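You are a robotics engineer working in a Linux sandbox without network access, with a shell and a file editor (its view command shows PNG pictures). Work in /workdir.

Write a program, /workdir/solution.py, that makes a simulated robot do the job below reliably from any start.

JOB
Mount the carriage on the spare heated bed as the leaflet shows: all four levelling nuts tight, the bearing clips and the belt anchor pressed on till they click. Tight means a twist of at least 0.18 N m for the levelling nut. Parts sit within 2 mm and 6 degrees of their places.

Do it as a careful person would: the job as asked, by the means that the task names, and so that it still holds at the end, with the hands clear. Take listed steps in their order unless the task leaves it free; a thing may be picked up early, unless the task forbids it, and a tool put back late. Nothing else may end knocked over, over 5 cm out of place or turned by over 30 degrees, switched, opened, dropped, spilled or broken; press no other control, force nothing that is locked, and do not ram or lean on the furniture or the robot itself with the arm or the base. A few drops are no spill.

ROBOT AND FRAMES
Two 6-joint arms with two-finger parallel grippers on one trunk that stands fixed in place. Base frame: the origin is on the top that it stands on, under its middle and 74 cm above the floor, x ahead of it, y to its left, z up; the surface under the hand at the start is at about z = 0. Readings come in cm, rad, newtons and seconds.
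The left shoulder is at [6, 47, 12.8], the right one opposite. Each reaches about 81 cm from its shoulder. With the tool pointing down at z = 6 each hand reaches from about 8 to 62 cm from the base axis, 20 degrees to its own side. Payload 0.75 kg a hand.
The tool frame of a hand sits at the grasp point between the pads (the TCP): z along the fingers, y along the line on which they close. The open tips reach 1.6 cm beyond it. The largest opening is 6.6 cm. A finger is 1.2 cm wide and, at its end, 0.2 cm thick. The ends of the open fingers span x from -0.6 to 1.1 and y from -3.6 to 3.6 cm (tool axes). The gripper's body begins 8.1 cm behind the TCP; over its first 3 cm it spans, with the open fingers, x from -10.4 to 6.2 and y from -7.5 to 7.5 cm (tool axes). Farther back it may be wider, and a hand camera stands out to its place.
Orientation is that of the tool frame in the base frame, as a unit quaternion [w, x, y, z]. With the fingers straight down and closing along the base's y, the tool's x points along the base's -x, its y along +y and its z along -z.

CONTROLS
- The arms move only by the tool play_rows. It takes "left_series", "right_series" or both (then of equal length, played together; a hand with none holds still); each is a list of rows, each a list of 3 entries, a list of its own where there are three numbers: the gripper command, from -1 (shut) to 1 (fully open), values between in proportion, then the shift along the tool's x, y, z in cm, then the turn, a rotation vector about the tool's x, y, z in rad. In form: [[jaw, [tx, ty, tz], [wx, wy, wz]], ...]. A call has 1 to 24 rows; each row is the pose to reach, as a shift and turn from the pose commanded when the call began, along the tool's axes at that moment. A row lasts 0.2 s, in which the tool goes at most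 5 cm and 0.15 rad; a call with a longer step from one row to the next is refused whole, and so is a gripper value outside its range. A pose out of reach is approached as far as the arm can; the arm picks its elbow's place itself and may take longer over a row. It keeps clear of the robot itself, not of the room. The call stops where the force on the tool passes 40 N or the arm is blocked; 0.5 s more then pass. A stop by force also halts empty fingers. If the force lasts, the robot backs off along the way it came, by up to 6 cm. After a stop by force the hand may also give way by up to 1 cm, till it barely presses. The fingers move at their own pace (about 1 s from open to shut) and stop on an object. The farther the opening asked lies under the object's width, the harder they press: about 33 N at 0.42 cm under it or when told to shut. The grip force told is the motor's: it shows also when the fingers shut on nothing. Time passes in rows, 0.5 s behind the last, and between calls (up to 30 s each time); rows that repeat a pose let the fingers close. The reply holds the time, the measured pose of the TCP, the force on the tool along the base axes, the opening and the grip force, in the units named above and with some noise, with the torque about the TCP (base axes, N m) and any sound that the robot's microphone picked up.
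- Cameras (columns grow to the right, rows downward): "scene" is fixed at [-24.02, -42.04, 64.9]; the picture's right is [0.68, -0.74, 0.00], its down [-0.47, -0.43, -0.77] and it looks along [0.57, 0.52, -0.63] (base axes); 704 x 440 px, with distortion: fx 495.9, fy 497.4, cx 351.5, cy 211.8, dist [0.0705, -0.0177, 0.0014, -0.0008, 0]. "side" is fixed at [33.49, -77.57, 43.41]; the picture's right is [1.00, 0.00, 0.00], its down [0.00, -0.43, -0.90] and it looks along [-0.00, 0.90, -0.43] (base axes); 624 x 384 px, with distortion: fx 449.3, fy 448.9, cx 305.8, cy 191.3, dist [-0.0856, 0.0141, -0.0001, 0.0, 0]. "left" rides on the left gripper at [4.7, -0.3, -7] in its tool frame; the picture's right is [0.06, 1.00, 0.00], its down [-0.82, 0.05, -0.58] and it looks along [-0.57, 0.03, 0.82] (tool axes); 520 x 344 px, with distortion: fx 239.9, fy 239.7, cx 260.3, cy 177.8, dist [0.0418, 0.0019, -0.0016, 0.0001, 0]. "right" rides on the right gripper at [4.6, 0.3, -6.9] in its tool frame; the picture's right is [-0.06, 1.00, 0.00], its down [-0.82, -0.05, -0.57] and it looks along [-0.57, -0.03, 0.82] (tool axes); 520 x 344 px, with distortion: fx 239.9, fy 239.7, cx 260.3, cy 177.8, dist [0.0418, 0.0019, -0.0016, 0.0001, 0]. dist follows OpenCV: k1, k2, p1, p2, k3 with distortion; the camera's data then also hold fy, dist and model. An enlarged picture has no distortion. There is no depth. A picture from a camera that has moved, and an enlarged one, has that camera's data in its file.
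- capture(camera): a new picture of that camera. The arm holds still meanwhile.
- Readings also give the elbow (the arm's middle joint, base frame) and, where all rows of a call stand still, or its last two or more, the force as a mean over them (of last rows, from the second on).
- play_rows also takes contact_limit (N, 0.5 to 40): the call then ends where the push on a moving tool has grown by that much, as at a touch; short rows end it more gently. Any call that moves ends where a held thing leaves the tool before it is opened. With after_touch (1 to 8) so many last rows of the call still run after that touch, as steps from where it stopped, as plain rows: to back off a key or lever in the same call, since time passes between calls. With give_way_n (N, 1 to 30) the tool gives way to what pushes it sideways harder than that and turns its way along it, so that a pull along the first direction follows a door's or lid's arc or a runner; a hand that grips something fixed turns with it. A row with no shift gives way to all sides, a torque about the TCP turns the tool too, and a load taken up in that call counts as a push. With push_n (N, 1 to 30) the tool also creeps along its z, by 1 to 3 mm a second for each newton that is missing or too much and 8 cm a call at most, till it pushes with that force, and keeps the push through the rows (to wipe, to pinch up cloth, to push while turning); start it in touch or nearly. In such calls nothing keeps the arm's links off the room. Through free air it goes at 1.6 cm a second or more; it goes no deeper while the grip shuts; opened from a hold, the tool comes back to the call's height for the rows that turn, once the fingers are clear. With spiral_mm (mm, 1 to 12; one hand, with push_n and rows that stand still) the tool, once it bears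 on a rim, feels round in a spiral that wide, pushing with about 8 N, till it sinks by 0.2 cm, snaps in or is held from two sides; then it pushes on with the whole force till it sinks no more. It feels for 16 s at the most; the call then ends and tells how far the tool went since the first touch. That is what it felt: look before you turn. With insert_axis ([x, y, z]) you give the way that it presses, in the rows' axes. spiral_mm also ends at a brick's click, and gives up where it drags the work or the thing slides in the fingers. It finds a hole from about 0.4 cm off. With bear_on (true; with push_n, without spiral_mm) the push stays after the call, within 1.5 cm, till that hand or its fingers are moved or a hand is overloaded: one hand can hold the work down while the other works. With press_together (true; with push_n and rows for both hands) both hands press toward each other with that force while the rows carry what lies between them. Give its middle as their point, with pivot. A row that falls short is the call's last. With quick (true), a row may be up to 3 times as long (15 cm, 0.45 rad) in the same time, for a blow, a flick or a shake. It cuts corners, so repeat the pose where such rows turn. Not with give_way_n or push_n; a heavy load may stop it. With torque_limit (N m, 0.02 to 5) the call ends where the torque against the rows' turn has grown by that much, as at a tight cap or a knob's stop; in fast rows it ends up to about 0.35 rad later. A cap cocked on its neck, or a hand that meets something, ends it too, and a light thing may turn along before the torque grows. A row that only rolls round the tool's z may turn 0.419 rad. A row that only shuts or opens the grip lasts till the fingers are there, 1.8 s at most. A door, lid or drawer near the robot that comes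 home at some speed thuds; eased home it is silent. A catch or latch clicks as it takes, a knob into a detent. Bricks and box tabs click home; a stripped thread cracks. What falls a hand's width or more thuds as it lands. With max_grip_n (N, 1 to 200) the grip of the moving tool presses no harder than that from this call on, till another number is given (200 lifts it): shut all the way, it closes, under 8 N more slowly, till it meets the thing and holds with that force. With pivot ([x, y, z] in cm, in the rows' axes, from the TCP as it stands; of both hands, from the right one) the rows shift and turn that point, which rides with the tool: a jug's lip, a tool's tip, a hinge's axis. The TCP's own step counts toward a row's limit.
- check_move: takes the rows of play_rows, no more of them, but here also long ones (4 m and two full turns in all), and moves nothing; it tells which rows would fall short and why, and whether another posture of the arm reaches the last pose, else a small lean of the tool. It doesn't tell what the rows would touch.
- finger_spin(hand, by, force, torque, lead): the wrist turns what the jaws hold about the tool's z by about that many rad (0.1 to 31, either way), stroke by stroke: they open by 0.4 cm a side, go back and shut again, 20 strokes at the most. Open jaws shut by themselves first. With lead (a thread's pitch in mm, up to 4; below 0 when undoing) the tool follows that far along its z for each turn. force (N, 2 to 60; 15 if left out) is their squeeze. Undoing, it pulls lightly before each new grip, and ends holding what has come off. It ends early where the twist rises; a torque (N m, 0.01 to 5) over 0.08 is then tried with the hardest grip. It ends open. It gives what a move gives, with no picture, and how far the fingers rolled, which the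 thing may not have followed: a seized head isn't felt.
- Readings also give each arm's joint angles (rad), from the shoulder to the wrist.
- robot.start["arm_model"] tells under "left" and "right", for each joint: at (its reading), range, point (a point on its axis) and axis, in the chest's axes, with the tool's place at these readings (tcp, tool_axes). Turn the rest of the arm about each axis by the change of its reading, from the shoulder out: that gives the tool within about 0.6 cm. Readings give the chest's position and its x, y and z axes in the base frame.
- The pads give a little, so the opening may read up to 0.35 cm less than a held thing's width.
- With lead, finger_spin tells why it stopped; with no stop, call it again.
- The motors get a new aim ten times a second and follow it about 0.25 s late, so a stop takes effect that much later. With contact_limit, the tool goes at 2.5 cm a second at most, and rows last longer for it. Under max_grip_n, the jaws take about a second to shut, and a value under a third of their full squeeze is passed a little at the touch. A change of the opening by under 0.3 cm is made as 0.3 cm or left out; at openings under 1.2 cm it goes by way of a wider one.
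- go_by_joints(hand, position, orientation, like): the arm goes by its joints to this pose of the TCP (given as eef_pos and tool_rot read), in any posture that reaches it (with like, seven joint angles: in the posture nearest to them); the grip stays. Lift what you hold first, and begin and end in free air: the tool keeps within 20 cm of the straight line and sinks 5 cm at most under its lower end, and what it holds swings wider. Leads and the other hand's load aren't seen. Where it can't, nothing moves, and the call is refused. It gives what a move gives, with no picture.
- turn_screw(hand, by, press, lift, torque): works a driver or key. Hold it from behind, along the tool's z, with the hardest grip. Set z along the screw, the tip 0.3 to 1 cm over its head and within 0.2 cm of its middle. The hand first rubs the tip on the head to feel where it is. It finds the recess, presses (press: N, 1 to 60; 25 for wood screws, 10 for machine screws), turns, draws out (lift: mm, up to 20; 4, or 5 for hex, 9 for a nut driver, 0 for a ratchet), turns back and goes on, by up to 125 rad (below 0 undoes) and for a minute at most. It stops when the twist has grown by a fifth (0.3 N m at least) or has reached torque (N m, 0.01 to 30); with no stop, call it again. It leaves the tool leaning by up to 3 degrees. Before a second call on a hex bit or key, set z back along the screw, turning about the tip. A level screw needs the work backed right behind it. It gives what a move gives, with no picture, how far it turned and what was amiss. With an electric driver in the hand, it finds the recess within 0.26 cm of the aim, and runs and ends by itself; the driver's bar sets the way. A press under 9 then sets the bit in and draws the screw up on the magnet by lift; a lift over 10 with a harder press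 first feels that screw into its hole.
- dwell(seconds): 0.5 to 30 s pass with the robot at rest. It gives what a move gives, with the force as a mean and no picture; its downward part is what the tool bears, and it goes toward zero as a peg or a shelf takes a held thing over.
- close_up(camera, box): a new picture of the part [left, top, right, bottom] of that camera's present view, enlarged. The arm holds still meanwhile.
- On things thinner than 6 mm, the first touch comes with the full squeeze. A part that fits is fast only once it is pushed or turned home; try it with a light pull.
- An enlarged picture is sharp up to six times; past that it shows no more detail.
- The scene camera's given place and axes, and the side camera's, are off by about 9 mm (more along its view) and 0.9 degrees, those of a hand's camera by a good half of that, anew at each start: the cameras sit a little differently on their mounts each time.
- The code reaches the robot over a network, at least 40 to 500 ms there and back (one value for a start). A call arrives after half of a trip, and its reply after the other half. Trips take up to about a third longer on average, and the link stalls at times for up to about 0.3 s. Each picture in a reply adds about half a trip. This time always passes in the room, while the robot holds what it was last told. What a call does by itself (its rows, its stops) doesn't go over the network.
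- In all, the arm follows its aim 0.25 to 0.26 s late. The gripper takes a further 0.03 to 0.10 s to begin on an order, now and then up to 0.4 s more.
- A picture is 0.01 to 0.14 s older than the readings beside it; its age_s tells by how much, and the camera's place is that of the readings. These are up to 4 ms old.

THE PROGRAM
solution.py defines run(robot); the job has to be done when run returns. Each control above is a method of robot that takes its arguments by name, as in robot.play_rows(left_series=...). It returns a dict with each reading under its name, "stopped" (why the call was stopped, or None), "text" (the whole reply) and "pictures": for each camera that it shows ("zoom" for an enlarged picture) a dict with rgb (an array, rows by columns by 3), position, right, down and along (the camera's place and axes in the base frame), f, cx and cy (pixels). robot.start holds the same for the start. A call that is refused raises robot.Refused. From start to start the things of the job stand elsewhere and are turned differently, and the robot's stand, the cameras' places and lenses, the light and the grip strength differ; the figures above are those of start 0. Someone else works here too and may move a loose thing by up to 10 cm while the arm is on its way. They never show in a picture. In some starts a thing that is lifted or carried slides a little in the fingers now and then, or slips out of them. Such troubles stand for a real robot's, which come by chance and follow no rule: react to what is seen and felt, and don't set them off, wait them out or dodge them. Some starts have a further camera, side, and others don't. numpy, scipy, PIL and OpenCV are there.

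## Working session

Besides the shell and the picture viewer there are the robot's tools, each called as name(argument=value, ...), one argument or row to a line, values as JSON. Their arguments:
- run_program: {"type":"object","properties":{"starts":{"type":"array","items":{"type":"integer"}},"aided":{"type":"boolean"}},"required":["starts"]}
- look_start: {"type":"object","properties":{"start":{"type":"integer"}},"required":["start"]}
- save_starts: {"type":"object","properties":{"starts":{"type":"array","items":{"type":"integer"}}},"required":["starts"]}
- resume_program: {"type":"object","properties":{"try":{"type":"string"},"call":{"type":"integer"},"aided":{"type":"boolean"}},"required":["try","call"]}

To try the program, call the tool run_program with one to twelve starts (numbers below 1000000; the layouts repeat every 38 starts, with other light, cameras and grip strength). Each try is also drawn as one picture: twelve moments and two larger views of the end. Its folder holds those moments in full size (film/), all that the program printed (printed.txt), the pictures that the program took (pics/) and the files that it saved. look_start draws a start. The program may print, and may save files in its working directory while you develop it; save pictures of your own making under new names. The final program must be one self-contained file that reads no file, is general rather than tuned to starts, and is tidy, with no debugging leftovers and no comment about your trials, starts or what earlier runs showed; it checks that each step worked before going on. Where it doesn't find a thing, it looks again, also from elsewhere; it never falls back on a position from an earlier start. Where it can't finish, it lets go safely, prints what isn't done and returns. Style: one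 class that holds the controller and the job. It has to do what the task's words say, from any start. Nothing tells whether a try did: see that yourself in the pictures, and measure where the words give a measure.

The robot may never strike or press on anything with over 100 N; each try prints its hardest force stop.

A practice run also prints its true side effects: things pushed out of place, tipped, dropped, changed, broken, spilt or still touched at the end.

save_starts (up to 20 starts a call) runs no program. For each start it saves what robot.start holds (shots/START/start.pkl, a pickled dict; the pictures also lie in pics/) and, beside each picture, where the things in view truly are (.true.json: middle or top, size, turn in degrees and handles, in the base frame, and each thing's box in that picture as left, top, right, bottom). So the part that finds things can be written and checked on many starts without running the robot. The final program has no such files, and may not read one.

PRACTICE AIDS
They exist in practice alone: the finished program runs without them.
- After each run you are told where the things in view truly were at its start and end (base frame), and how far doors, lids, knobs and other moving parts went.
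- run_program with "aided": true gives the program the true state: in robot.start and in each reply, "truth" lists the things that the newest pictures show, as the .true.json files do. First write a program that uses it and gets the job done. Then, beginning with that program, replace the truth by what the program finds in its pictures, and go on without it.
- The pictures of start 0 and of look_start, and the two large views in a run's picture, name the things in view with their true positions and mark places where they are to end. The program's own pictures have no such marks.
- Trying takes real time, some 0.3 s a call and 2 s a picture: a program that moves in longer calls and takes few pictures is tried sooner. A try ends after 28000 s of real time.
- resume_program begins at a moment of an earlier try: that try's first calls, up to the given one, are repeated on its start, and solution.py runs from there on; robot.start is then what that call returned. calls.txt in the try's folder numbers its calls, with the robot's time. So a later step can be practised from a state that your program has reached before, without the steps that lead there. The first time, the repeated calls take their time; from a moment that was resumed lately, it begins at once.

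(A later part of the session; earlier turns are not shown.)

```bash
cd /workdir; cat src/a_geometry.py src/b_shapes.py src/c_vision.py
```

```text
"""Mounts the carriage set on the spare heated bed, in the order of the leaflet.

Lengths are in cm, angles in rad, and poses are 4 x 4 matrices. Both arms first calibrate
themselves on the bed. Every part is then found, gripped and guided home by fitting its
outline in the pictures of the hand cameras.
"""
from itertools import product
from types import SimpleNamespace as Record

import cv2
import numpy as np
from scipy.optimize import least_squares
from scipy.spatial.transform import Rotation

# ---------------------------------------------------------------------------------- poses

X, Y, Z = 0, 1, 2
DEG = np.pi / 180
CORNERS = [(-1, -1), (1, 1), (-1, 1), (1, -1)]


def pose(rotation=np.eye(3), place=(0, 0, 0)):
    out = np.eye(4)
    out[:3, :3], out[:3, 3] = rotation, place
    return out


def shift(x=0, y=0, z=0):
    return pose(place=(x, y, z))


def turn(axis, angle):
    """Turn about a coordinate axis; an array of angles gives an array of poses."""
    out = np.zeros(np.shape(angle) + (4, 4))
    i, j = (axis + 1) % 3, (axis + 2) % 3
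    out[..., 3, 3] = out[..., axis, axis] = 1
    out[..., i, i] = out[..., j, j] = np.cos(angle)
    out[..., j, i], out[..., i, j] = np.sin(angle), -np.sin(angle)
    return out


def twist(vector):
    """Pose from a shift and a rotation vector."""
    return pose(Rotation.from_rotvec(vector[3:]).as_matrix(), vector[:3])


def untwist(frame):
    return np.concatenate([frame[..., :3, 3], Rotation.from_matrix(frame[..., :3, :3]).as_rotvec()], -1)


def inv(frame):
    return np.linalg.inv(frame)


def apply(frame, points):
    return np.asarray(points) @ frame[:3, :3].T + frame[:3, 3]


def length(vectors):
    return np.linalg.norm(vectors, axis=-1)


def unit(vectors):
    return vectors / np.maximum(length(vectors), 1e-9)[..., None]


def heading(frame):
    return np.arctan2(frame[1, 0], frame[0, 0])


def tilt(frame):
    """Angle between the z axis of a pose and that of its parent."""
    return np.arccos(np.clip(frame[2, 2], -1, 1))


def jacobian(function, at, step=1e-5):
    value = function(at)
    return np.array([(function(at + step * way) - value) / step for way in np.eye(len(at))]).T


# ----------------------------------------------------------------------------------- arms

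SIDE = {"left": 1, "right": -1}
DOWN = turn(Y, np.pi)
LINKS = [(Z, (0, 0, 0)), (Y, (0, 0, 0)), (Y, (5.95, 0, 30)), (Z, (0, 0, 20)), (Y, (0, 0, 10)), (Z, (0, 0, 19.975))]
JOINT_RANGE = np.array([[-1.0, -1.7, 0.40, -1.6, 0.3, -2.95], [2.2, 1.15, 3.0, 1.6, 2.1, 2.95]])
LINK_MASSES = [(1, 0.8, (2, 0, 21)), (2, 0.8, (0, 0, 10)), (3, 0.4, (0, 0, 5)), (5, 0.8, (0, 0, -10.5))]
CAMERA_MOUNT = {
    hand: pose(Rotation.from_matrix([[0.06 * s, -0.817, -0.574], [0.998, 0.049 * s, 0.034 * s],
                                     [0, -0.575, 0.818]]).as_matrix(), (4.7, -0.27 * s, -6.9))
    for hand, s in SIDE.items()}
SHOULDER = np.eye(6)[1]
TIP = np.array([0.35, 0, 1.6])
FULL_OPENING = 6.6


def shoulder(hand):
    return np.array([6, 47 * SIDE[hand], 12.8])


def link_frames(hand, joints):
    """Poses of the six links, the last being the tool's, at one or many sets of joint angles."""
    frame, frames = shift(*shoulder(hand)), []
    for k, (axis, offset) in enumerate(LINKS):
        frame = frame @ shift(*offset) @ turn(axis, joints[..., k] * (1 if axis == Y else -SIDE[hand]))
        frames.append(frame)
    return frames


def forward(hand, joints):
    return link_frames(hand, joints)[-1]


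def inverse(hand, tool):
    """Joint angles that give a tool pose with the elbow up, or None beyond the arm's length."""
    side = SIDE[hand]
    wrist = apply(tool, (0, 0, -19.975)) - shoulder(hand)
    upper, lower, crank = np.hypot(5.95, 30), 30, np.arctan2(5.95, 30)
    cosine = (wrist @ wrist - upper ** 2 - lower ** 2) / (2 * upper * lower)
    if abs(cosine) >= 1:
        return None
    bend, swing = np.arccos(cosine), np.arctan2(wrist[1], wrist[0])
    lean = np.arctan2(length(wrist[:2]), wrist[2]) - np.arctan2(lower * np.sin(bend), upper + lower * cosine)
    rest = inv(turn(Z, swing) @ turn(Y, lean + bend)) @ tool
    roll, pitch, spin = Rotation.from_matrix(rest[:3, :3]).as_euler("ZYZ")
    return np.array([-side * swing, lean - crank, bend + crank, -side * roll, pitch, -side * spin])


def clear_of_wall(hand, joints):
    """The wall is beside the left arm's foot, so that elbow must not swing out past it."""
    return hand == "right" or -30 * np.sin(joints[1]) * np.sin(joints[0]) < 6


def joint_torques(hand, joints, loads):
    """Torques (N m) on the joints from forces (N), each given with its link and its point there."""
    frames, torques = link_frames(hand, joints), np.zeros(6)
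    for link, force, point in loads:
        for k in range(link + 1):
            axis = frames[k][:3, LINKS[k][0]] * (1 if LINKS[k][0] == Y else -SIDE[hand])
            torques[k] += axis @ np.cross(apply(frames[link], point) - frames[k][:3, 3], force) / 100
    return torques


def joint_slack(hand, joints, payload):
    """How far each joint lies from its command while it is driven up, and while it is driven down."""
    weights = [(link, (0, 0, -9.81 * mass), point) for link, mass, point in LINK_MASSES + [(5, payload, TIP)]]
    load = joint_torques(hand, joints, weights)
    rising = np.array([-3.2, -2, -3, -2.5, -4.3, -4.3]) + np.array([0, 0.8, 0, 15, 0, 0]) * load
    falling = np.array([3.2, 15, 14, 2.5, 4.3, 4.3]) + np.array([0, 3, 0, 15, 0, 0]) * load
    return rising / 1000, falling / 1000


def hand_points(opening):
    """Points on the fingers and round the gripper's body, in tool axes."""
    half = opening / 2
    points = []
    for z in (1.6, 0.6, -0.6, -2, -3.5):
        grow = (1.6 - z) / 4.6
        xs = np.linspace(-0.2 - 1.6 * grow, 0.9 + 0.9 * grow, 3)
        points += product(xs, np.outer((-1, 1), (half + 0.4 * grow, half + 0.2 + 1.9 * grow)).ravel(), [z])
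    points += product((-3, 0, 3), (-7.5, -5, -2.5, 0, 2.5, 5, 7.5), (-8, -11, -14))
    points += product((-10.4, -7, 6.2), (-3, 0, 3), (-8, -11, -14))
    return np.array(points)


# --------------------------------------------------------------------------------- shapes

COLOURS = {"wood": (190, 135, 85), "nest": (225, 175, 105), "bed": (190, 40, 55), "black": (50, 48, 48),
           "steel": (170, 165, 160), "hole": (35, 20, 15), "spacer": (125, 48, 35), "nut": (235, 200, 50),
           "clip": (230, 105, 25), "anchor": (55, 85, 190), "bearing": (175, 170, 160)}
MATERIALS = list(COLOURS)
# Each material's stretch of (log red/green, log blue/green), counted from the colour of the table.
CHROMA = {"wood": [(-0.03, 0.04), (0.03, -0.11)], "bed": [(0.3, 0.42), (1.3, 0.55)],
          "spacer": [(0.36, 0.1), (0.62, -0.14)], "nut": [(-0.2, -0.5), (-0.05, -1.6)],
          "clip": [(0.16, -0.15), (0.5, -1.0)], "anchor": [(-0.35, 0.8), (-0.9, 1.25)],
          "bearing": [(-0.16, 0.2), (-0.3, 0.42)]}
HUES = list(CHROMA)


def box(xs, ys, zs, material):
    """A solid is a convex prism: its base polygon, the way to its other end, and its material."""
    (x0, x1), (y0, y1) = sorted(xs), sorted(ys)
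    base = [(x0, y0, zs[0]), (x1, y0, zs[0]), (x1, y1, zs[0]), (x0, y1, zs[0])]
    return np.array(base, float), np.array([0, 0, zs[1] - zs[0]], float), material


def cylinder(x, y, radius, zs, material, sides=24):
    angles = (np.arange(sides) + 0.5) * 2 * np.pi / sides
    radius *= 1 + (np.pi / sides) ** 2 / 3
    base = np.c_[x + radius * np.cos(angles), y + radius * np.sin(angles), np.full(sides, zs[0])]
    return base, np.array([0, 0, zs[1] - zs[0]], float), material


def moved(frame, solids):
    return [(apply(frame, base), frame[:3, :3] @ way, material) for base, way, material in solids]


def nest_solids():
    """The nest in which the bed lies loose, from the middle of the bed's top; x runs along the long side."""
    solids = [box((-12.47, 12.47), (-9.97, 9.97), (-1.05, -0.3), "nest")]
    for a, b in CORNERS:
        solids += [cylinder(11.8 * a, 9.3 * b, 0.4, (-0.3, -0.25), "steel", 16),
                   box((6.03 * a, 9.47 * a), (8.57 * b, 9.77 * b), (-0.3, 0.25), "nest"),
                   box((11.07 * a, 12.27 * a), (4.03 * b, 6.97 * b), (-0.3, 0.25), "nest")]
    return solids


def carriage_solids():
    """The carriage, from the middle of its plate's top. Of its steel parts only the tops show: their sides mirror."""
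    plate = (-0.4, 0)
    solids = [box((-4, 4), (-1.4, 1.4), plate, "black"), box((-0.79, 0.79), (-0.49, 0.49), (0.8, 0.88), "steel")]
    for a in (-1, 1):
        solids += [box((-11.1, 11.1), (6.4 * a, 8.6 * a), plate, "black"),
                   box((3.5 * a, 6.9 * a), (-7, 7), plate, "black")]
    for (x, y), a in product(CRADLES, (-1, 1)):
        solids += [box((x + 0.81 * a, x + 1.09 * a), (y - 1.19, y + 1.19), (0.74, 0.78), "steel"),
                   box((x - 1.08, x + 1.08), (y + 1.26 * a, y + 1.49 * a), (0.3, 0.34), "steel")]
        solids += [box((x + 1.15 * a, x + 1.47 * a), (y + 0.88 * b, y + 1.2 * b), (0.48, 0.52), "steel") for b in (-1, 1)]
    return solids


def bearing_solids():
    solids = [cylinder(0, 0, 0.75, (-1.17, 1.17), "bearing"), cylinder(0, 0, 0.55, (-1.2, 1.2), "hole", 16)]
    solids += [cylinder(0, 0, 0.755, (z - 0.06, z + 0.06), "hole") for z in (-RING, RING)]
    return moved(shift(z=0.75) @ turn(X, np.pi / 2), solids)


BED_HEIGHT, STUD_HEIGHT, RING = 1.1, 3.6, 0.8
STUDS = [(10 * a, 7.5 * b) for a, b in CORNERS]
CRADLES = [(5.2 * a, 3.4 * b) for a, b in CORNERS]
# The small parts are drawn from the middle of their underside, as they sit in the assembly.
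SOLIDS = {
    "nest": nest_solids(),
    "bed": [box((-10.97, 10.97), (-8.47, 8.47), (-0.3, 0), "bed")]
    + [cylinder(x, y, 0.2, (0, STUD_HEIGHT - 0.2), "steel", 12) for x, y in STUDS],
    "carriage": carriage_solids(),
    "spacer": [cylinder(0, 0, 0.8, (0.05, 1.75), "spacer"), cylinder(0, 0, 0.225, (0, 1.77), "hole", 16)],
    "nut": [cylinder(0, 0, 1.68, (0.01, 0.99), "nut"), cylinder(0, 0, 0.39, (0.005, 0.995), "wood", 16),
            cylinder(0, 0, 0.235, (0, 1), "hole", 16)],
    "bearing": bearing_solids(),
    "clip": [box((-1.44, 1.44), (-0.8, 0.8), (1.6, 1.88), "clip")]
    + [box((1.15 * a, 1.44 * a), (-0.8, 0.8), (0, 1.6), "clip") for a in (-1, 1)],
    "anchor": [box((-1.24, 1.24), (-0.94, 0.94), (0, 1.48), "anchor")]
    + [box((0.165 * a, 1.24 * a), (-0.94, 0.94), (1.48, 2.18), "anchor") for a in (-1, 1)],
}


def shape(solids, backdrop=()):
    """Faces and edges of some solids. Those of the backdrop only hide them or lie behind them."""
    every = list(solids) + list(backdrop)
    faces = max(len(base) for base, _, _ in every) + 2
    normals, offsets = np.zeros((len(every), faces, 3)), np.ones((len(every), faces))
    starts, ends, owners, middles = [], [], [], []
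    for k, (base, way, _) in enumerate(every):
        n, following, middle = len(base), np.roll(base, -1, 0), base.mean(0) + way / 2
        outward = unit(np.r_[np.cross(following - base, way), [-way, way]])
        anchors = np.r_[base, [base[0], base[0] + way]]
        outward *= np.sign(((anchors - middle) * outward).sum(1))[:, None]
        normals[k, :n + 2], offsets[k, :n + 2] = outward, (outward * anchors).sum(1)
        middles.append(middle)
        if k < len(solids):
            i = np.arange(n)
            starts += [base, base + way, base]
            ends += [following, following + way, base + way]
            owners += [np.c_[np.full(n, k), i, other] for other in (np.full(n, n), np.full(n, n + 1), (i - 1) % n)]
    return Record(normals=normals, offsets=offsets, starts=np.concatenate(starts), ends=np.concatenate(ends),
                  owners=np.concatenate(owners), middles=np.array(middles),
                  materials=np.array([MATERIALS.index(solid[2]) for solid in every] + [0]))


def cast(body, eye, points):
    """The solid (-1 for none) that the ray to each point meets first, and the shade of that face."""
    rays = (points - eye).astype(np.float32)
    slope = (rays @ body.normals.reshape(-1, 3).T.astype(np.float32)).reshape(len(rays), *body.offsets.shape)
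    slope[slope == 0] = 1e-9
    depth = (body.offsets - body.normals @ eye).astype(np.float32) / slope
    entries = np.where(slope < 0, depth, 0)
    near, far = entries.max(2), np.where(slope > 0, depth, 1e9).min(2)
    near = np.where((near > 0) & (near < far), near, np.inf)
    solid, ray = near.argmin(1), np.arange(len(rays))
    hit = np.isfinite(near[ray, solid])
    upward = body.normals[solid, entries[ray, solid].argmax(1), 2]
    return np.where(hit, solid, -1), np.where(hit, 0.55 + 0.45 * np.clip(upward, 0, 1), 1)


def subset(record, chosen):
    return Record(**{name: values[chosen] for name, values in vars(record).items()})


def corners_of(solids):
    return np.concatenate([np.r_[base, base + way] for base, way, _ in solids])


def resting(kind, rotation):
    """A way for a part to lie: its pose over the point of the floor under its middle."""
    corners = apply(rotation, corners_of(SOLIDS[kind]))
    low, high = corners.min(0), corners.max(0)
    frame = shift(*-(low + high)[:2] / 2, -low[2]) @ rotation
    solids = moved(frame, SOLIDS[kind])
    return Record(frame=frame, size=high - low, round=abs(np.diff(high - low)[0]) < 0.02,
                  body=shape(solids), solids=solids,
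                  hulls=[corners_of([solid]) for solid in solids if solid[2] != "hole"])


UPRIGHT, ON_SIDE, ON_END, ON_HEAD = np.eye(4), turn(X, np.pi / 2), turn(Y, np.pi / 2), turn(X, np.pi)
RESTS = {kind: [resting(kind, rotation) for rotation in rotations] for kind, rotations in {
    "spacer": (UPRIGHT, ON_SIDE), "nut": (UPRIGHT,), "bearing": (UPRIGHT, ON_SIDE),
    "clip": (UPRIGHT, ON_SIDE, ON_END, ON_HEAD), "anchor": (UPRIGHT, ON_SIDE, ON_END, ON_HEAD)}.items()}
TOOTH = np.array([(1.49, -0.22, 0.01), (1.7, -0.085, 0.01), (1.7, 0.085, 0.01), (1.49, 0.22, 0.01)]), np.array([0, 0, 0.98]), "nut"
TOOTH_ANGLE = 2 * np.pi / 14
TOOTHED_NUT = shape([cylinder(0, 0, 1.53, (0.011, 0.989), "nut", 28)] + SOLIDS["nut"][1:]
                    + [moved(turn(Z, k * TOOTH_ANGLE), [TOOTH])[0] for k in range(14)])
# The carriage is held by its post, so that is the size which a grip has to reckon with.
CARRIAGE = Record(frame=UPRIGHT, size=np.array([1.6, 1, 0.9]), round=False, body=shape(SOLIDS["carriage"]),
                  solids=SOLIDS["carriage"], hulls=[corners_of([solid]) for solid in SOLIDS["carriage"]])


# --------------------------------------------------------------------------------- vision

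FINGER_EDGE = np.array([(1.8, 2.08, -3), (0.85, 0.12, 1.6), (0.85, 0, 1.6), (-0.16, 0, 1.6), (-1.8, 0.45, -3)])
FINGER_HULLS = [np.r_[FINGER_EDGE, [(-3, 0.8, -6.5), (2.4, 3.3, -6), (-2, 4, -6)]],
                np.array(list(product((-2, 2.3), (0.7, 5), (-3.3, -6))))]
GRID = np.arange(-90.0, 91)


def make_view(picture, wood):
    axes = np.array([picture["right"], picture["down"], picture["along"]], float).T
    image = picture["rgb"].astype(np.float32)
    lens = picture.get("dist")
< truncated lines 330-425 >
...d, first] != front[solid, second]) | (front[solid, first] & crease))
    starts, ways = body.starts[edges], body.ends[edges] - body.starts[edges]
    counts = np.ceil(length(ways) / length(starts + ways / 2 - eye) * view.focal[0] / spacing).astype(int)
    shares = np.concatenate([(np.arange(n) + 0.5) / n for n in counts])
    starts, ways, solid = (np.repeat(values, counts, 0) for values in (starts, ways, solid[edges]))
    marks = Record(points=starts + shares[:, None] * ways, along=unit(ways), solid=solid)
    marks = subset(marks, shows(view, project(view, frame, marks.points)))
    if not len(marks.points):
        return marks
    marks.out = unit(np.cross(marks.along, marks.points - eye))
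    marks.out *= np.where(((marks.points - body.middles[marks.solid]) * marks.out).sum(1) < 0, -1, 1)[:, None]
    step = 2 / view.focal[0] * length(marks.points - eye)[:, None] * marks.out
    hits, shades = zip(*[cast(body, eye, marks.points + k * step) for k in (-1, -0.1, 0.1, 1)])
    material = body.materials[np.array(hits)]
    colour = np.array(list(COLOURS.values()))[material] * np.array(shades)[..., None]
    marks.inner, marks.outer, marks.contrast = material[1], material[2], unit(colour[1] - colour[2])
    mirror = (marks.inner == MATERIALS.index("bearing")) & (marks.outer != MATERIALS.index("hole"))
    return subset(marks, (hits[1] == marks.solid) & ~mirror & (length(colour[1] - colour[2]) > 45)
                  & (length(colour[0] - colour[1]) < 30) & (length(colour[2] - colour[3]) < 30))


def find_edges(view, frame, marks, reach):
    """Looks across each mark of an outline, up to reach pixels far, for the step that it predicts."""
    pixels = project(view, frame, marks.points)
    tangent = unit(project(view, frame, marks.points + 0.01 * marks.along) - pixels)
    normal = tangent[:, ::-1] * (1, -1)
    normal *= np.sign(((project(view, frame, marks.points + 0.01 * marks.out) - pixels) * normal).sum(1))[:, None]
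    steps = np.arange(-reach - 2.5, reach + 2.51, 0.5)
    grid = pixels[:, None] + steps[:, None] * normal[:, None]
    profile = sum(sample(view.image, grid + k * tangent[:, None]) for k in (-1, 0, 1)) / 3
    change = (profile[:, 2:-6] + profile[:, 3:-5] - profile[:, 5:-3] - profile[:, 6:-2]) / 3
    strength = (change * marks.contrast[:, None]).sum(2)
    weight = np.tile(np.exp(-0.5 * (steps[4:-4] / reach) ** 2), (len(pixels), 1))
    for name in ("spacer", "nut", "clip", "anchor"):
        rim = (marks.inner == MATERIALS.index(name)) & (marks.inner != marks.outer)
        if rim.any():
            distances = hue_distances(view, profile[rim])
            lead = np.delete(distances, HUES.index(name), -1).min(-1) - distances[..., HUES.index(name)]
            member = np.clip(0.5 + lead / 0.3, 0, 1)
            strength[rim] = length(change[rim])
            weight[rim] *= np.clip(2 * (member[:, :-8] - member[:, 8:]), 0, 1)
    before, peak, after = strength[:, :-2], strength[:, 1:-1], strength[:, 2:]
    merit = np.where((peak >= before) & (peak > after), peak * weight[:, 1:-1], 0)
    best = np.arange(len(pixels)), merit.argmax(1)
    bend = np.minimum(before[best] - 2 * peak[best] + after[best], -1e-6)
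    found = pixels + (steps[5:-5][best[1]] + 0.25 * (before[best] - after[best]) / bend)[:, None] * normal
    visible = shows(view, pixels)
    edges = Record(points=marks.points, pixels=found, normal=normal, inner=marks.inner)
    return subset(edges, visible & shows(view, found) & (merit[best] > 3)), visible.sum()


def edge_errors(view, frame, edges):
    return ((project(view, frame, edges.points) - edges.pixels) * edges.normal).sum(1)


def track(view, marks_from, prior, spread, reaches=(6, 3, 2), start=None):
    """Fits a pose to a picture by its outline. The spread tells how sure the prior is, in its own axes."""
    frame, stiffness = prior if start is None else start, np.diag(1 / np.array(spread, float) ** 2)
    for reach in reaches:
        marks = marks_from(frame)
        edges, visible = find_edges(view, frame, marks, reach) if len(marks.points) else (marks, 0)
        if len(edges.points) < 6:
            return Record(pose=prior, score=0, count=0)
        slopes = jacobian(lambda step: edge_errors(view, frame @ twist(step), edges), np.zeros(6))
        errors, step = edge_errors(view, frame, edges), np.zeros(6)
        for rounds in range(1, 7):
            scale = max(reach / 2 / rounds, 0.6)
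            weights = 1 / (1 + ((errors + slopes @ step) / scale) ** 2) ** 2
            information = slopes.T @ (weights[:, None] * slopes)
            pull = slopes.T @ (weights * errors) + stiffness @ untwist(inv(prior) @ frame)
            step = -np.linalg.solve(information + stiffness, pull)
        frame = frame @ twist(step)
    count = (np.abs(edge_errors(view, frame, edges)) < max(1, view.focal[0] / 500)).sum()
    return Record(pose=frame, score=count / visible, count=count, information=information, edges=edges)


def track_shape(view, body, prior, spread, reaches=(6, 3, 2), start=None):
    return track(view, lambda frame: outline(view, frame, body), prior, spread, reaches, start)


def track_part(view, kind, body, prior, spread, reaches):
    """Fits a part. A nut is fitted as a disc first, and then by its teeth, however they stand."""
    fit = track_shape(view, body, prior, spread, reaches)
    if kind == "nut":
        spins = turn(Z, np.arange(4) * TOOTH_ANGLE / 4)
        fits = [track_shape(view, TOOTHED_NUT, prior @ spin, (*spread[:5], 0.2), (5, 3, 2), fit.pose @ spin) for spin in spins]
        fit = max(fits, key=lambda fit: fit.count)
        fit.pose = fit.pose @ turn(Z, -heading(inv(prior) @ fit.pose))
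    return fit


def find_rings(view, frame, radius, angles):
    """Searches round a pose for the two dark rings of a lying bearing. Gives its pose and how well they show."""
    pixel = length(frame[:3, 3] - view.pose[:3, 3]) / view.focal[0]
    grey = np.log(cv2.GaussianBlur(view.image.mean(2), (0, 0), 0.035 / pixel) + 10)
    steps = np.arange(-radius, radius, 0.06)
    offsets = np.array(list(product(steps, steps, [0])))
    middles = project(view, frame, offsets + (0, 0, 1.3)) - project(view, frame, np.array([0, 0, 1.3]))
    best = frame, 0
    for angle in angles:
        eye = apply(inv(frame @ turn(Z, angle)), view.pose[:3, 3])
        arc = np.arctan2(eye[0], eye[2] - 0.75) + np.linspace(-1, 1, 6)
        lines = [[(0.75 * np.sin(a), y + aside, 0.75 + 0.75 * np.cos(a)) for a in arc for y in (-RING, RING)]
                 for aside in (0, -0.15, 0.15)]
        ring, left, right = (sample(grey, middles[:, None] + line) for line in project(view, frame @ turn(Z, angle), lines))
        darker = np.clip(np.minimum(left, right) - ring, -0.1, 0.7).reshape(len(offsets), -1, 2).mean(1).min(1)
        if darker.max() > best[1]:
            best = frame @ shift(*offsets[darker.argmax()]) @ turn(Z, angle), darker.max()
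    return best


def finger_marks(opening, eye):
    """The outline of the dark fingertips, as the hand's camera sees it."""
    points, along, away = [], [], []
    for side, (first, last, count, out) in product((-1, 1), ((0, 1, 14, 1), (2, 3, 6, -1), (4, 3, 14, -1))):
        start, end = (FINGER_EDGE[[first, last]] + (0, opening / 2, 0)) * (1, side, 1)
        points += list(np.linspace(start, end, count + 2)[1:-1])
        along += [unit(end - start)] * count
        away += [(max(out, 0), side * out, max(out, 0))] * count
    points, along = np.array(points), np.array(along)
    out = unit(np.cross(along, points - eye))
    black = np.full(len(points), MATERIALS.index("black"))
    return Record(points=points, along=along, out=out * np.sign((out * away).sum(1))[:, None], inner=black,
                  outer=0 * black, contrast=np.tile(-unit(np.array([1, 0.6, 0.4])), (len(points), 1)))


def bed_rim(view):
    """Pixels on the border of the biggest red patch, save where the picture or a finger cuts it off."""
    mask = cv2.morphologyEx(hue_mask(view, "bed"), cv2.MORPH_OPEN, np.ones((3, 3)))
    count, labels, stats, _ = cv2.connectedComponentsWithStats(mask)
    if count < 2 or stats[1:, cv2.CC_STAT_AREA].max() < 500:
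        return None
    patch = (labels == 1 + stats[1:, cv2.CC_STAT_AREA].argmax()).astype(np.uint8)
    cv2.fillConvexPoly(patch, cv2.convexHull(cv2.findNonZero(patch)), 1)
    rim = cv2.findContours(patch, cv2.RETR_EXTERNAL, cv2.CHAIN_APPROX_NONE)[0][0][::2, 0]
    true = cv2.erode(view.free, np.ones((9, 9)), borderValue=0) & cv2.dilate(mask, np.ones((5, 5)))
    rim = rim[true[rim[:, 1], rim[:, 0]] > 0]
    return rim if len(rim) > 40 else None


def rough_bed(view, guess=None):
    """The bed's pose from the border of its red face, or None if that doesn't fit."""
    rim = bed_rim(view)
    if rim is None:
        return None
    points, eye = to_level(view, rim, BED_HEIGHT), view.pose[:3, 3]
    if guess is None:
        middle, sides, angle = cv2.minAreaRect(points[:, :2].astype(np.float32))
        guess = shift(*middle, BED_HEIGHT) @ turn(Z, (angle + 90 * (sides[0] < sides[1])) * DEG)

    def placed(error):
        return view.pose @ twist(error) @ inv(view.pose) @ guess

    def misses(error):
        ends = apply(inv(placed(error)), np.r_[[eye], points])
        hits = ends[0] + (ends[1:] - ends[0]) * ends[0, 2] / (ends[0, 2] - ends[1:, 2:])
        return np.r_[(np.abs(hits[:, :2]) - (11, 8.5)).max(1), error[:3] * 0.3, error[3:] * 3]

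    error = np.zeros(6)
    for loss, scale in (("soft_l1", 0.5), ("cauchy", 0.2)):
        error = least_squares(misses, error, loss=loss, f_scale=scale).x
    return placed(error) if np.mean(np.abs(misses(error)[:-6]) < 0.5) > 0.6 else None


def patches(view, kind):
    """The borders of the whole patches of a part's colour."""
    mask = hue_mask(view, kind) & ~paper_mask(view) if kind == "bearing" else hue_mask(view, kind)
    mask = cv2.morphologyEx(mask, cv2.MORPH_OPEN, np.ones((3, 3)))
    if kind == "bearing":
        mask = cv2.morphologyEx(mask, cv2.MORPH_CLOSE, np.ones((5, 5)))
    clear = cv2.erode(view.free, np.ones((3, 3)), borderValue=0)
    for border in cv2.findContours(mask, cv2.RETR_LIST, cv2.CHAIN_APPROX_NONE)[0]:
        if cv2.contourArea(border, True) < -20 and clear[border[:, 0, 1], border[:, 0, 0]].mean() > 0.93:
            yield border[:, 0]


def overlap(view, border, rest, frame):
    """Slides a part over its floor to cover a patch. Gives the pose and the share that they have in common."""
    scale, middle = 48 / np.ptp(border, axis=0).max(), border.mean(0)

    def paint(polygons):
        canvas = np.zeros((96, 96), np.uint8)
        for polygon in polygons:
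            cv2.fillPoly(canvas, [np.round(((polygon - middle) * scale + 48) * 16).astype(np.int32)], 1, shift=4)
        return canvas

    def centre(canvas):
        moments = cv2.moments(canvas, True)
        return (np.array([moments["m10"], moments["m01"]]) / max(moments["m00"], 1) - 48) / scale + middle

    patch = cv2.dilate(paint([border]), np.ones((int(scale / 2) * 2 + 1,) * 2))
    for _ in range(2):
        covered = paint([cv2.convexHull(project(view, frame, hull).astype(np.float32))[:, 0] for hull in rest.hulls])
        ends = to_level(view, [centre(patch), centre(covered)], frame[2, 3] + rest.size[2] / 2)
        frame = shift(*ends[0] - ends[1]) @ frame
    return frame, (patch & covered).sum() / (patch | covered).sum()


def guesses(view, border, kind, floor):
    """The ways in which a part could lie so as to make a patch, the likeliest first."""
    middle = to_level(view, [border.mean(0)], floor + 0.8)[0]
    depth = apply(inv(view.pose), middle)[2]
    area = (cv2.contourArea(border) + len(border) / 2) * depth ** 3 / view.focal[0] ** 2 / length(middle - view.pose[:3, 3])
    if not (5 < area < 14 if kind == "nut" else 1.3 < area < 9):
        return []
    found = []
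    for rest in RESTS[kind]:
        angles = [0] if rest.round else np.arange(0, 360 if rest is RESTS["clip"][2] else 180, 12) * DEG
        fits = [overlap(view, border, rest, shift(*middle[:2], floor) @ turn(Z, angle)) for angle in angles]
        frame, share = max(fits, key=lambda fit: fit[1])
        found.append(Record(kind=kind, rest=rest, pose=frame, share=share))
    return sorted(found, key=lambda guess: -guess.share)


def stands_alone(view, border):
    """Whether a patch is surrounded by bare table or paper."""
    ring = (border - border.mean(0)) * 1.3 + 4 * unit(border - border.mean(0)) + border.mean(0)
    u, v = np.round(ring[shows(view, ring)]).astype(int).T
    return (hue_mask(view, "wood") | paper_mask(view))[v, u].sum() > 0.55 * len(u)


def far_edge(views, nearest):
    """For each y of GRID, the x at which a leaflet stands on the table, at nearest or beyond."""
    cells = np.stack(np.broadcast_arrays(GRID[:, None], GRID, 0), -1)
    votes = np.zeros(cells.shape[:2])
    for view in views:
        pixels, green = project(view, np.eye(4), cells), view.image[..., 1]
        pale = hue_mask(view, "bearing") & (green > 0.7 * np.median(green[view.free > 0]))
        votes += shows(view, pixels) * sample(pale - 2.0 * hue_mask(view, "wood"), pixels)
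    blocked = cv2.morphologyEx((votes > 0).astype(np.uint8), cv2.MORPH_CLOSE, np.ones((3, 5)))
    blocked = cv2.morphologyEx(blocked, cv2.MORPH_OPEN, np.ones((1, 9)))
    blocked[GRID < nearest], blocked[-1] = 0, 1
    return cv2.erode(GRID[blocked.argmax(0)][None] - 0.5, np.ones((1, 5)))[0]


def rough_carriage(view):
    """The level pose in which the carriage's plate best covers the dark pixels of a picture."""
    axis, near = np.arange(-10, 80, 0.5), np.arange(-15, 15.1, 0.5)
    pixels = project(view, np.eye(4), np.stack(np.broadcast_arrays(axis[:, None], axis, 1.6), -1))
    red = cv2.GaussianBlur(view.image[..., 0], (0, 0), 1)
    dark = red < 0.4 * np.percentile(red[view.free > 0], 75)
    votes = (shows(view, pixels) * sample(2 * dark.astype(np.float32) - 1, pixels)).astype(np.float32)
    best = -np.inf, None
    for angle in np.arange(0, 180, 3) * DEG:
        x, y, _ = np.abs(apply(turn(Z, -angle), np.stack(np.broadcast_arrays(near[:, None], near, 0), -1))).transpose(2, 0, 1)
        plate = (x < 11.1) & (y < 8.6) & ((y > 6.4) | (x < 6.9) & ((x > 3.5) | (y < 1.4)))
        beside = (x < 12.6) & (y < 10.1) & ~plate
        scores = cv2.filter2D(votes, -1, plate / plate.sum() - beside / beside.sum(), borderType=cv2.BORDER_CONSTANT)
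        if scores.max() > best[0]:
            i, j = np.unravel_index(scores.argmax(), scores.shape)
            best = scores.max(), shift(axis[i], axis[j], 1.6) @ turn(Z, angle)
    return best[1]


def bare_table(views):
    """The cells of GRID that the pictures show to be bare wood."""
    cells = np.stack(np.broadcast_arrays(GRID[:, None], GRID, 0), -1)
    votes = np.zeros(cells.shape[:2])
    for view in views:
        pixels = project(view, np.eye(4), cells)
        votes += shows(view, pixels) * sample(hue_mask(view, "wood") - np.float32(0.4), pixels)
    return votes > 0
```

```bash
cd /workdir; sed -n 1,115p src/c_vision.py
```

```text
# --------------------------------------------------------------------------------- vision

FINGER_EDGE = np.array([(1.8, 2.08, -3), (0.85, 0.12, 1.6), (0.85, 0, 1.6), (-0.16, 0, 1.6), (-1.8, 0.45, -3)])
FINGER_HULLS = [np.r_[FINGER_EDGE, [(-3, 0.8, -6.5), (2.4, 3.3, -6), (-2, 4, -6)]],
                np.array(list(product((-2, 2.3), (0.7, 5), (-3.3, -6))))]
GRID = np.arange(-90.0, 91)


def make_view(picture, wood):
    axes = np.array([picture["right"], picture["down"], picture["along"]], float).T
    image = picture["rgb"].astype(np.float32)
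    lens = picture.get("dist")
    return Record(image=image, wood=wood, free=np.ones(image.shape[:2], np.uint8),
                  focal=np.array([picture["f"], picture.get("fy", picture["f"])]),
                  centre=np.array([picture["cx"], picture["cy"]]),
                  lens=np.zeros(5) if lens is None else np.array(lens, float),
                  pose=pose(Rotation.from_matrix(axes).as_matrix(), picture["position"]))


def project(view, frame, points):
    """Pixels of points that are given in a frame."""
    seen = apply(inv(view.pose) @ frame, points)
    x, y = np.moveaxis(np.clip(seen[..., :2] / np.maximum(seen[..., 2:], 1e-3), -4, 4), -1, 0)
    k1, k2, p1, p2, k3 = view.lens
    r = np.minimum(x * x + y * y, 2)
    gain = 1 + r * (k1 + r * (k2 + r * k3))
    bent = [x * gain + 2 * p1 * x * y + p2 * (r + 2 * x * x), y * gain + p1 * (r + 2 * y * y) + 2 * p2 * x * y]
    return np.stack(bent, -1) * view.focal + view.centre


def to_level(view, pixels, height):
    """Where the rays through some pixels come down to a height; far away if they never do."""
    flat = (np.array(pixels, float) - view.centre) / view.focal
    flat = cv2.undistortPoints(flat.reshape(-1, 1, 2), np.eye(3), view.lens)[:, 0]
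    rays, eye = np.c_[flat, np.ones(len(flat))] @ view.pose[:3, :3].T, view.pose[:3, 3]
    return eye + rays * ((height - eye[2]) / np.minimum(rays[:, 2:], -1e-3))


def shows(view, pixels):
    """Which pixels lie inside the picture and are not behind the hand."""
    rows, columns = view.free.shape
    u, v = np.moveaxis(np.round(pixels).astype(int), -1, 0)
    inside = (u > 2) & (u < columns - 3) & (v > 2) & (v < rows - 3)
    return inside & (view.free[np.clip(v, 0, rows - 1), np.clip(u, 0, columns - 1)] > 0)


def sample(image, pixels):
    pixels = pixels.astype(np.float32)
    return cv2.remap(image, pixels[..., 0], pixels[..., 1], cv2.INTER_LINEAR, borderMode=cv2.BORDER_REPLICATE)


def silhouette(view, frame, hulls, margin=0):
    mask = np.zeros_like(view.free)
    for points in hulls:
        hull = cv2.convexHull(np.round(project(view, frame, points) * 16).astype(np.int32))
        cv2.fillConvexPoly(mask, hull, 1, shift=4)
    return cv2.dilate(mask, np.ones((2 * margin + 1,) * 2))


def log_chroma(colours):
    logs = np.log(colours + 6)
    return np.stack([logs[..., 0] - logs[..., 1], logs[..., 2] - logs[..., 1]], -1)


def wood_chroma(picture):
    chroma = log_chroma(picture["rgb"].astype(np.float32)).reshape(-1, 2)
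    middle = np.array([0.28, -0.37])
    for radius in (0.2, 0.12, 0.12):
        near = length(chroma - middle) < radius
        middle = np.median(chroma[near], 0) if near.mean() > 0.02 else middle
    return middle


def hue_distances(view, colours):
    """How far colours lie from each material of CHROMA."""
    chroma = (log_chroma(colours) - view.wood).astype(np.float32)[..., None, :]
    start, end = np.array(list(CHROMA.values()), np.float32).transpose(1, 0, 2)
    # A part is pale only where it shines; in the shade such a colour is wood that the part lights up.
    shade = np.clip(np.log(np.percentile(view.image[::4, ::4, 0], 75) / (colours[..., 0] + 6)), 0, 1)[..., None]
    along = ((chroma - start) * (end - start)).sum(-1) / length(end - start) ** 2
    along = np.clip(along, 0.7 * shade * np.equal(HUES, "clip"), 1 + shade * np.equal(HUES, "wood"))
    return length(chroma - start - along[..., None] * (end - start))


def hue_mask(view, name):
    """The pixels that have a material's colour."""
    if not hasattr(view, "hues"):
        distances = hue_distances(view, cv2.GaussianBlur(view.image, (0, 0), 0.8))
        view.hues = np.where(distances.min(2) < 0.3, distances.argmin(2), -1)
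    return (view.hues == HUES.index(name)).astype(np.uint8) & view.free


def paper_mask(view):
    """The pixels of wide white things."""
    wood, green = hue_mask(view, "wood") > 0, view.image[..., 1]
    white = hue_mask(view, "bearing") & (green > (1.25 * np.median(green[wood]) if wood.any() else 150))
    size = 2 * int(0.6 * view.focal[0] / view.pose[2, 3]) + 1
    white = cv2.morphologyEx(white, cv2.MORPH_CLOSE, np.ones((3, 3)))
    return cv2.dilate(cv2.morphologyEx(white, cv2.MORPH_OPEN, np.ones((size, size))), np.ones((5, 5)))


def outline(view, frame, body, spacing=5):
    """Marks, some pixels apart, on those edges of a shape that show as a clean step in colour."""
    eye = apply(inv(frame), view.pose[:3, 3])
    solid, first, second = body.owners.T
    front = body.normals @ eye > body.offsets
    crease = np.abs(body.normals[solid, first, 2] - body.normals[solid, second, 2]) > 0.7
    edges = np.flatnonzero((front[solid, first] != front[solid, second]) | (front[solid, first] & crease))
    starts, ways = body.starts[edges], body.ends[edges] - body.starts[edges]
    counts = np.ceil(length(ways) / length(starts + ways / 2 - eye) * view.focal[0] / spacing).astype(int)
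    shares = np.concatenate([(np.arange(n) + 0.5) / n for n in counts])
    starts, ways, solid = (np.repeat(values, counts, 0) for values in (starts, ways, solid[edges]))
    marks = Record(points=starts + shares[:, None] * ways, along=unit(ways), solid=solid)
```

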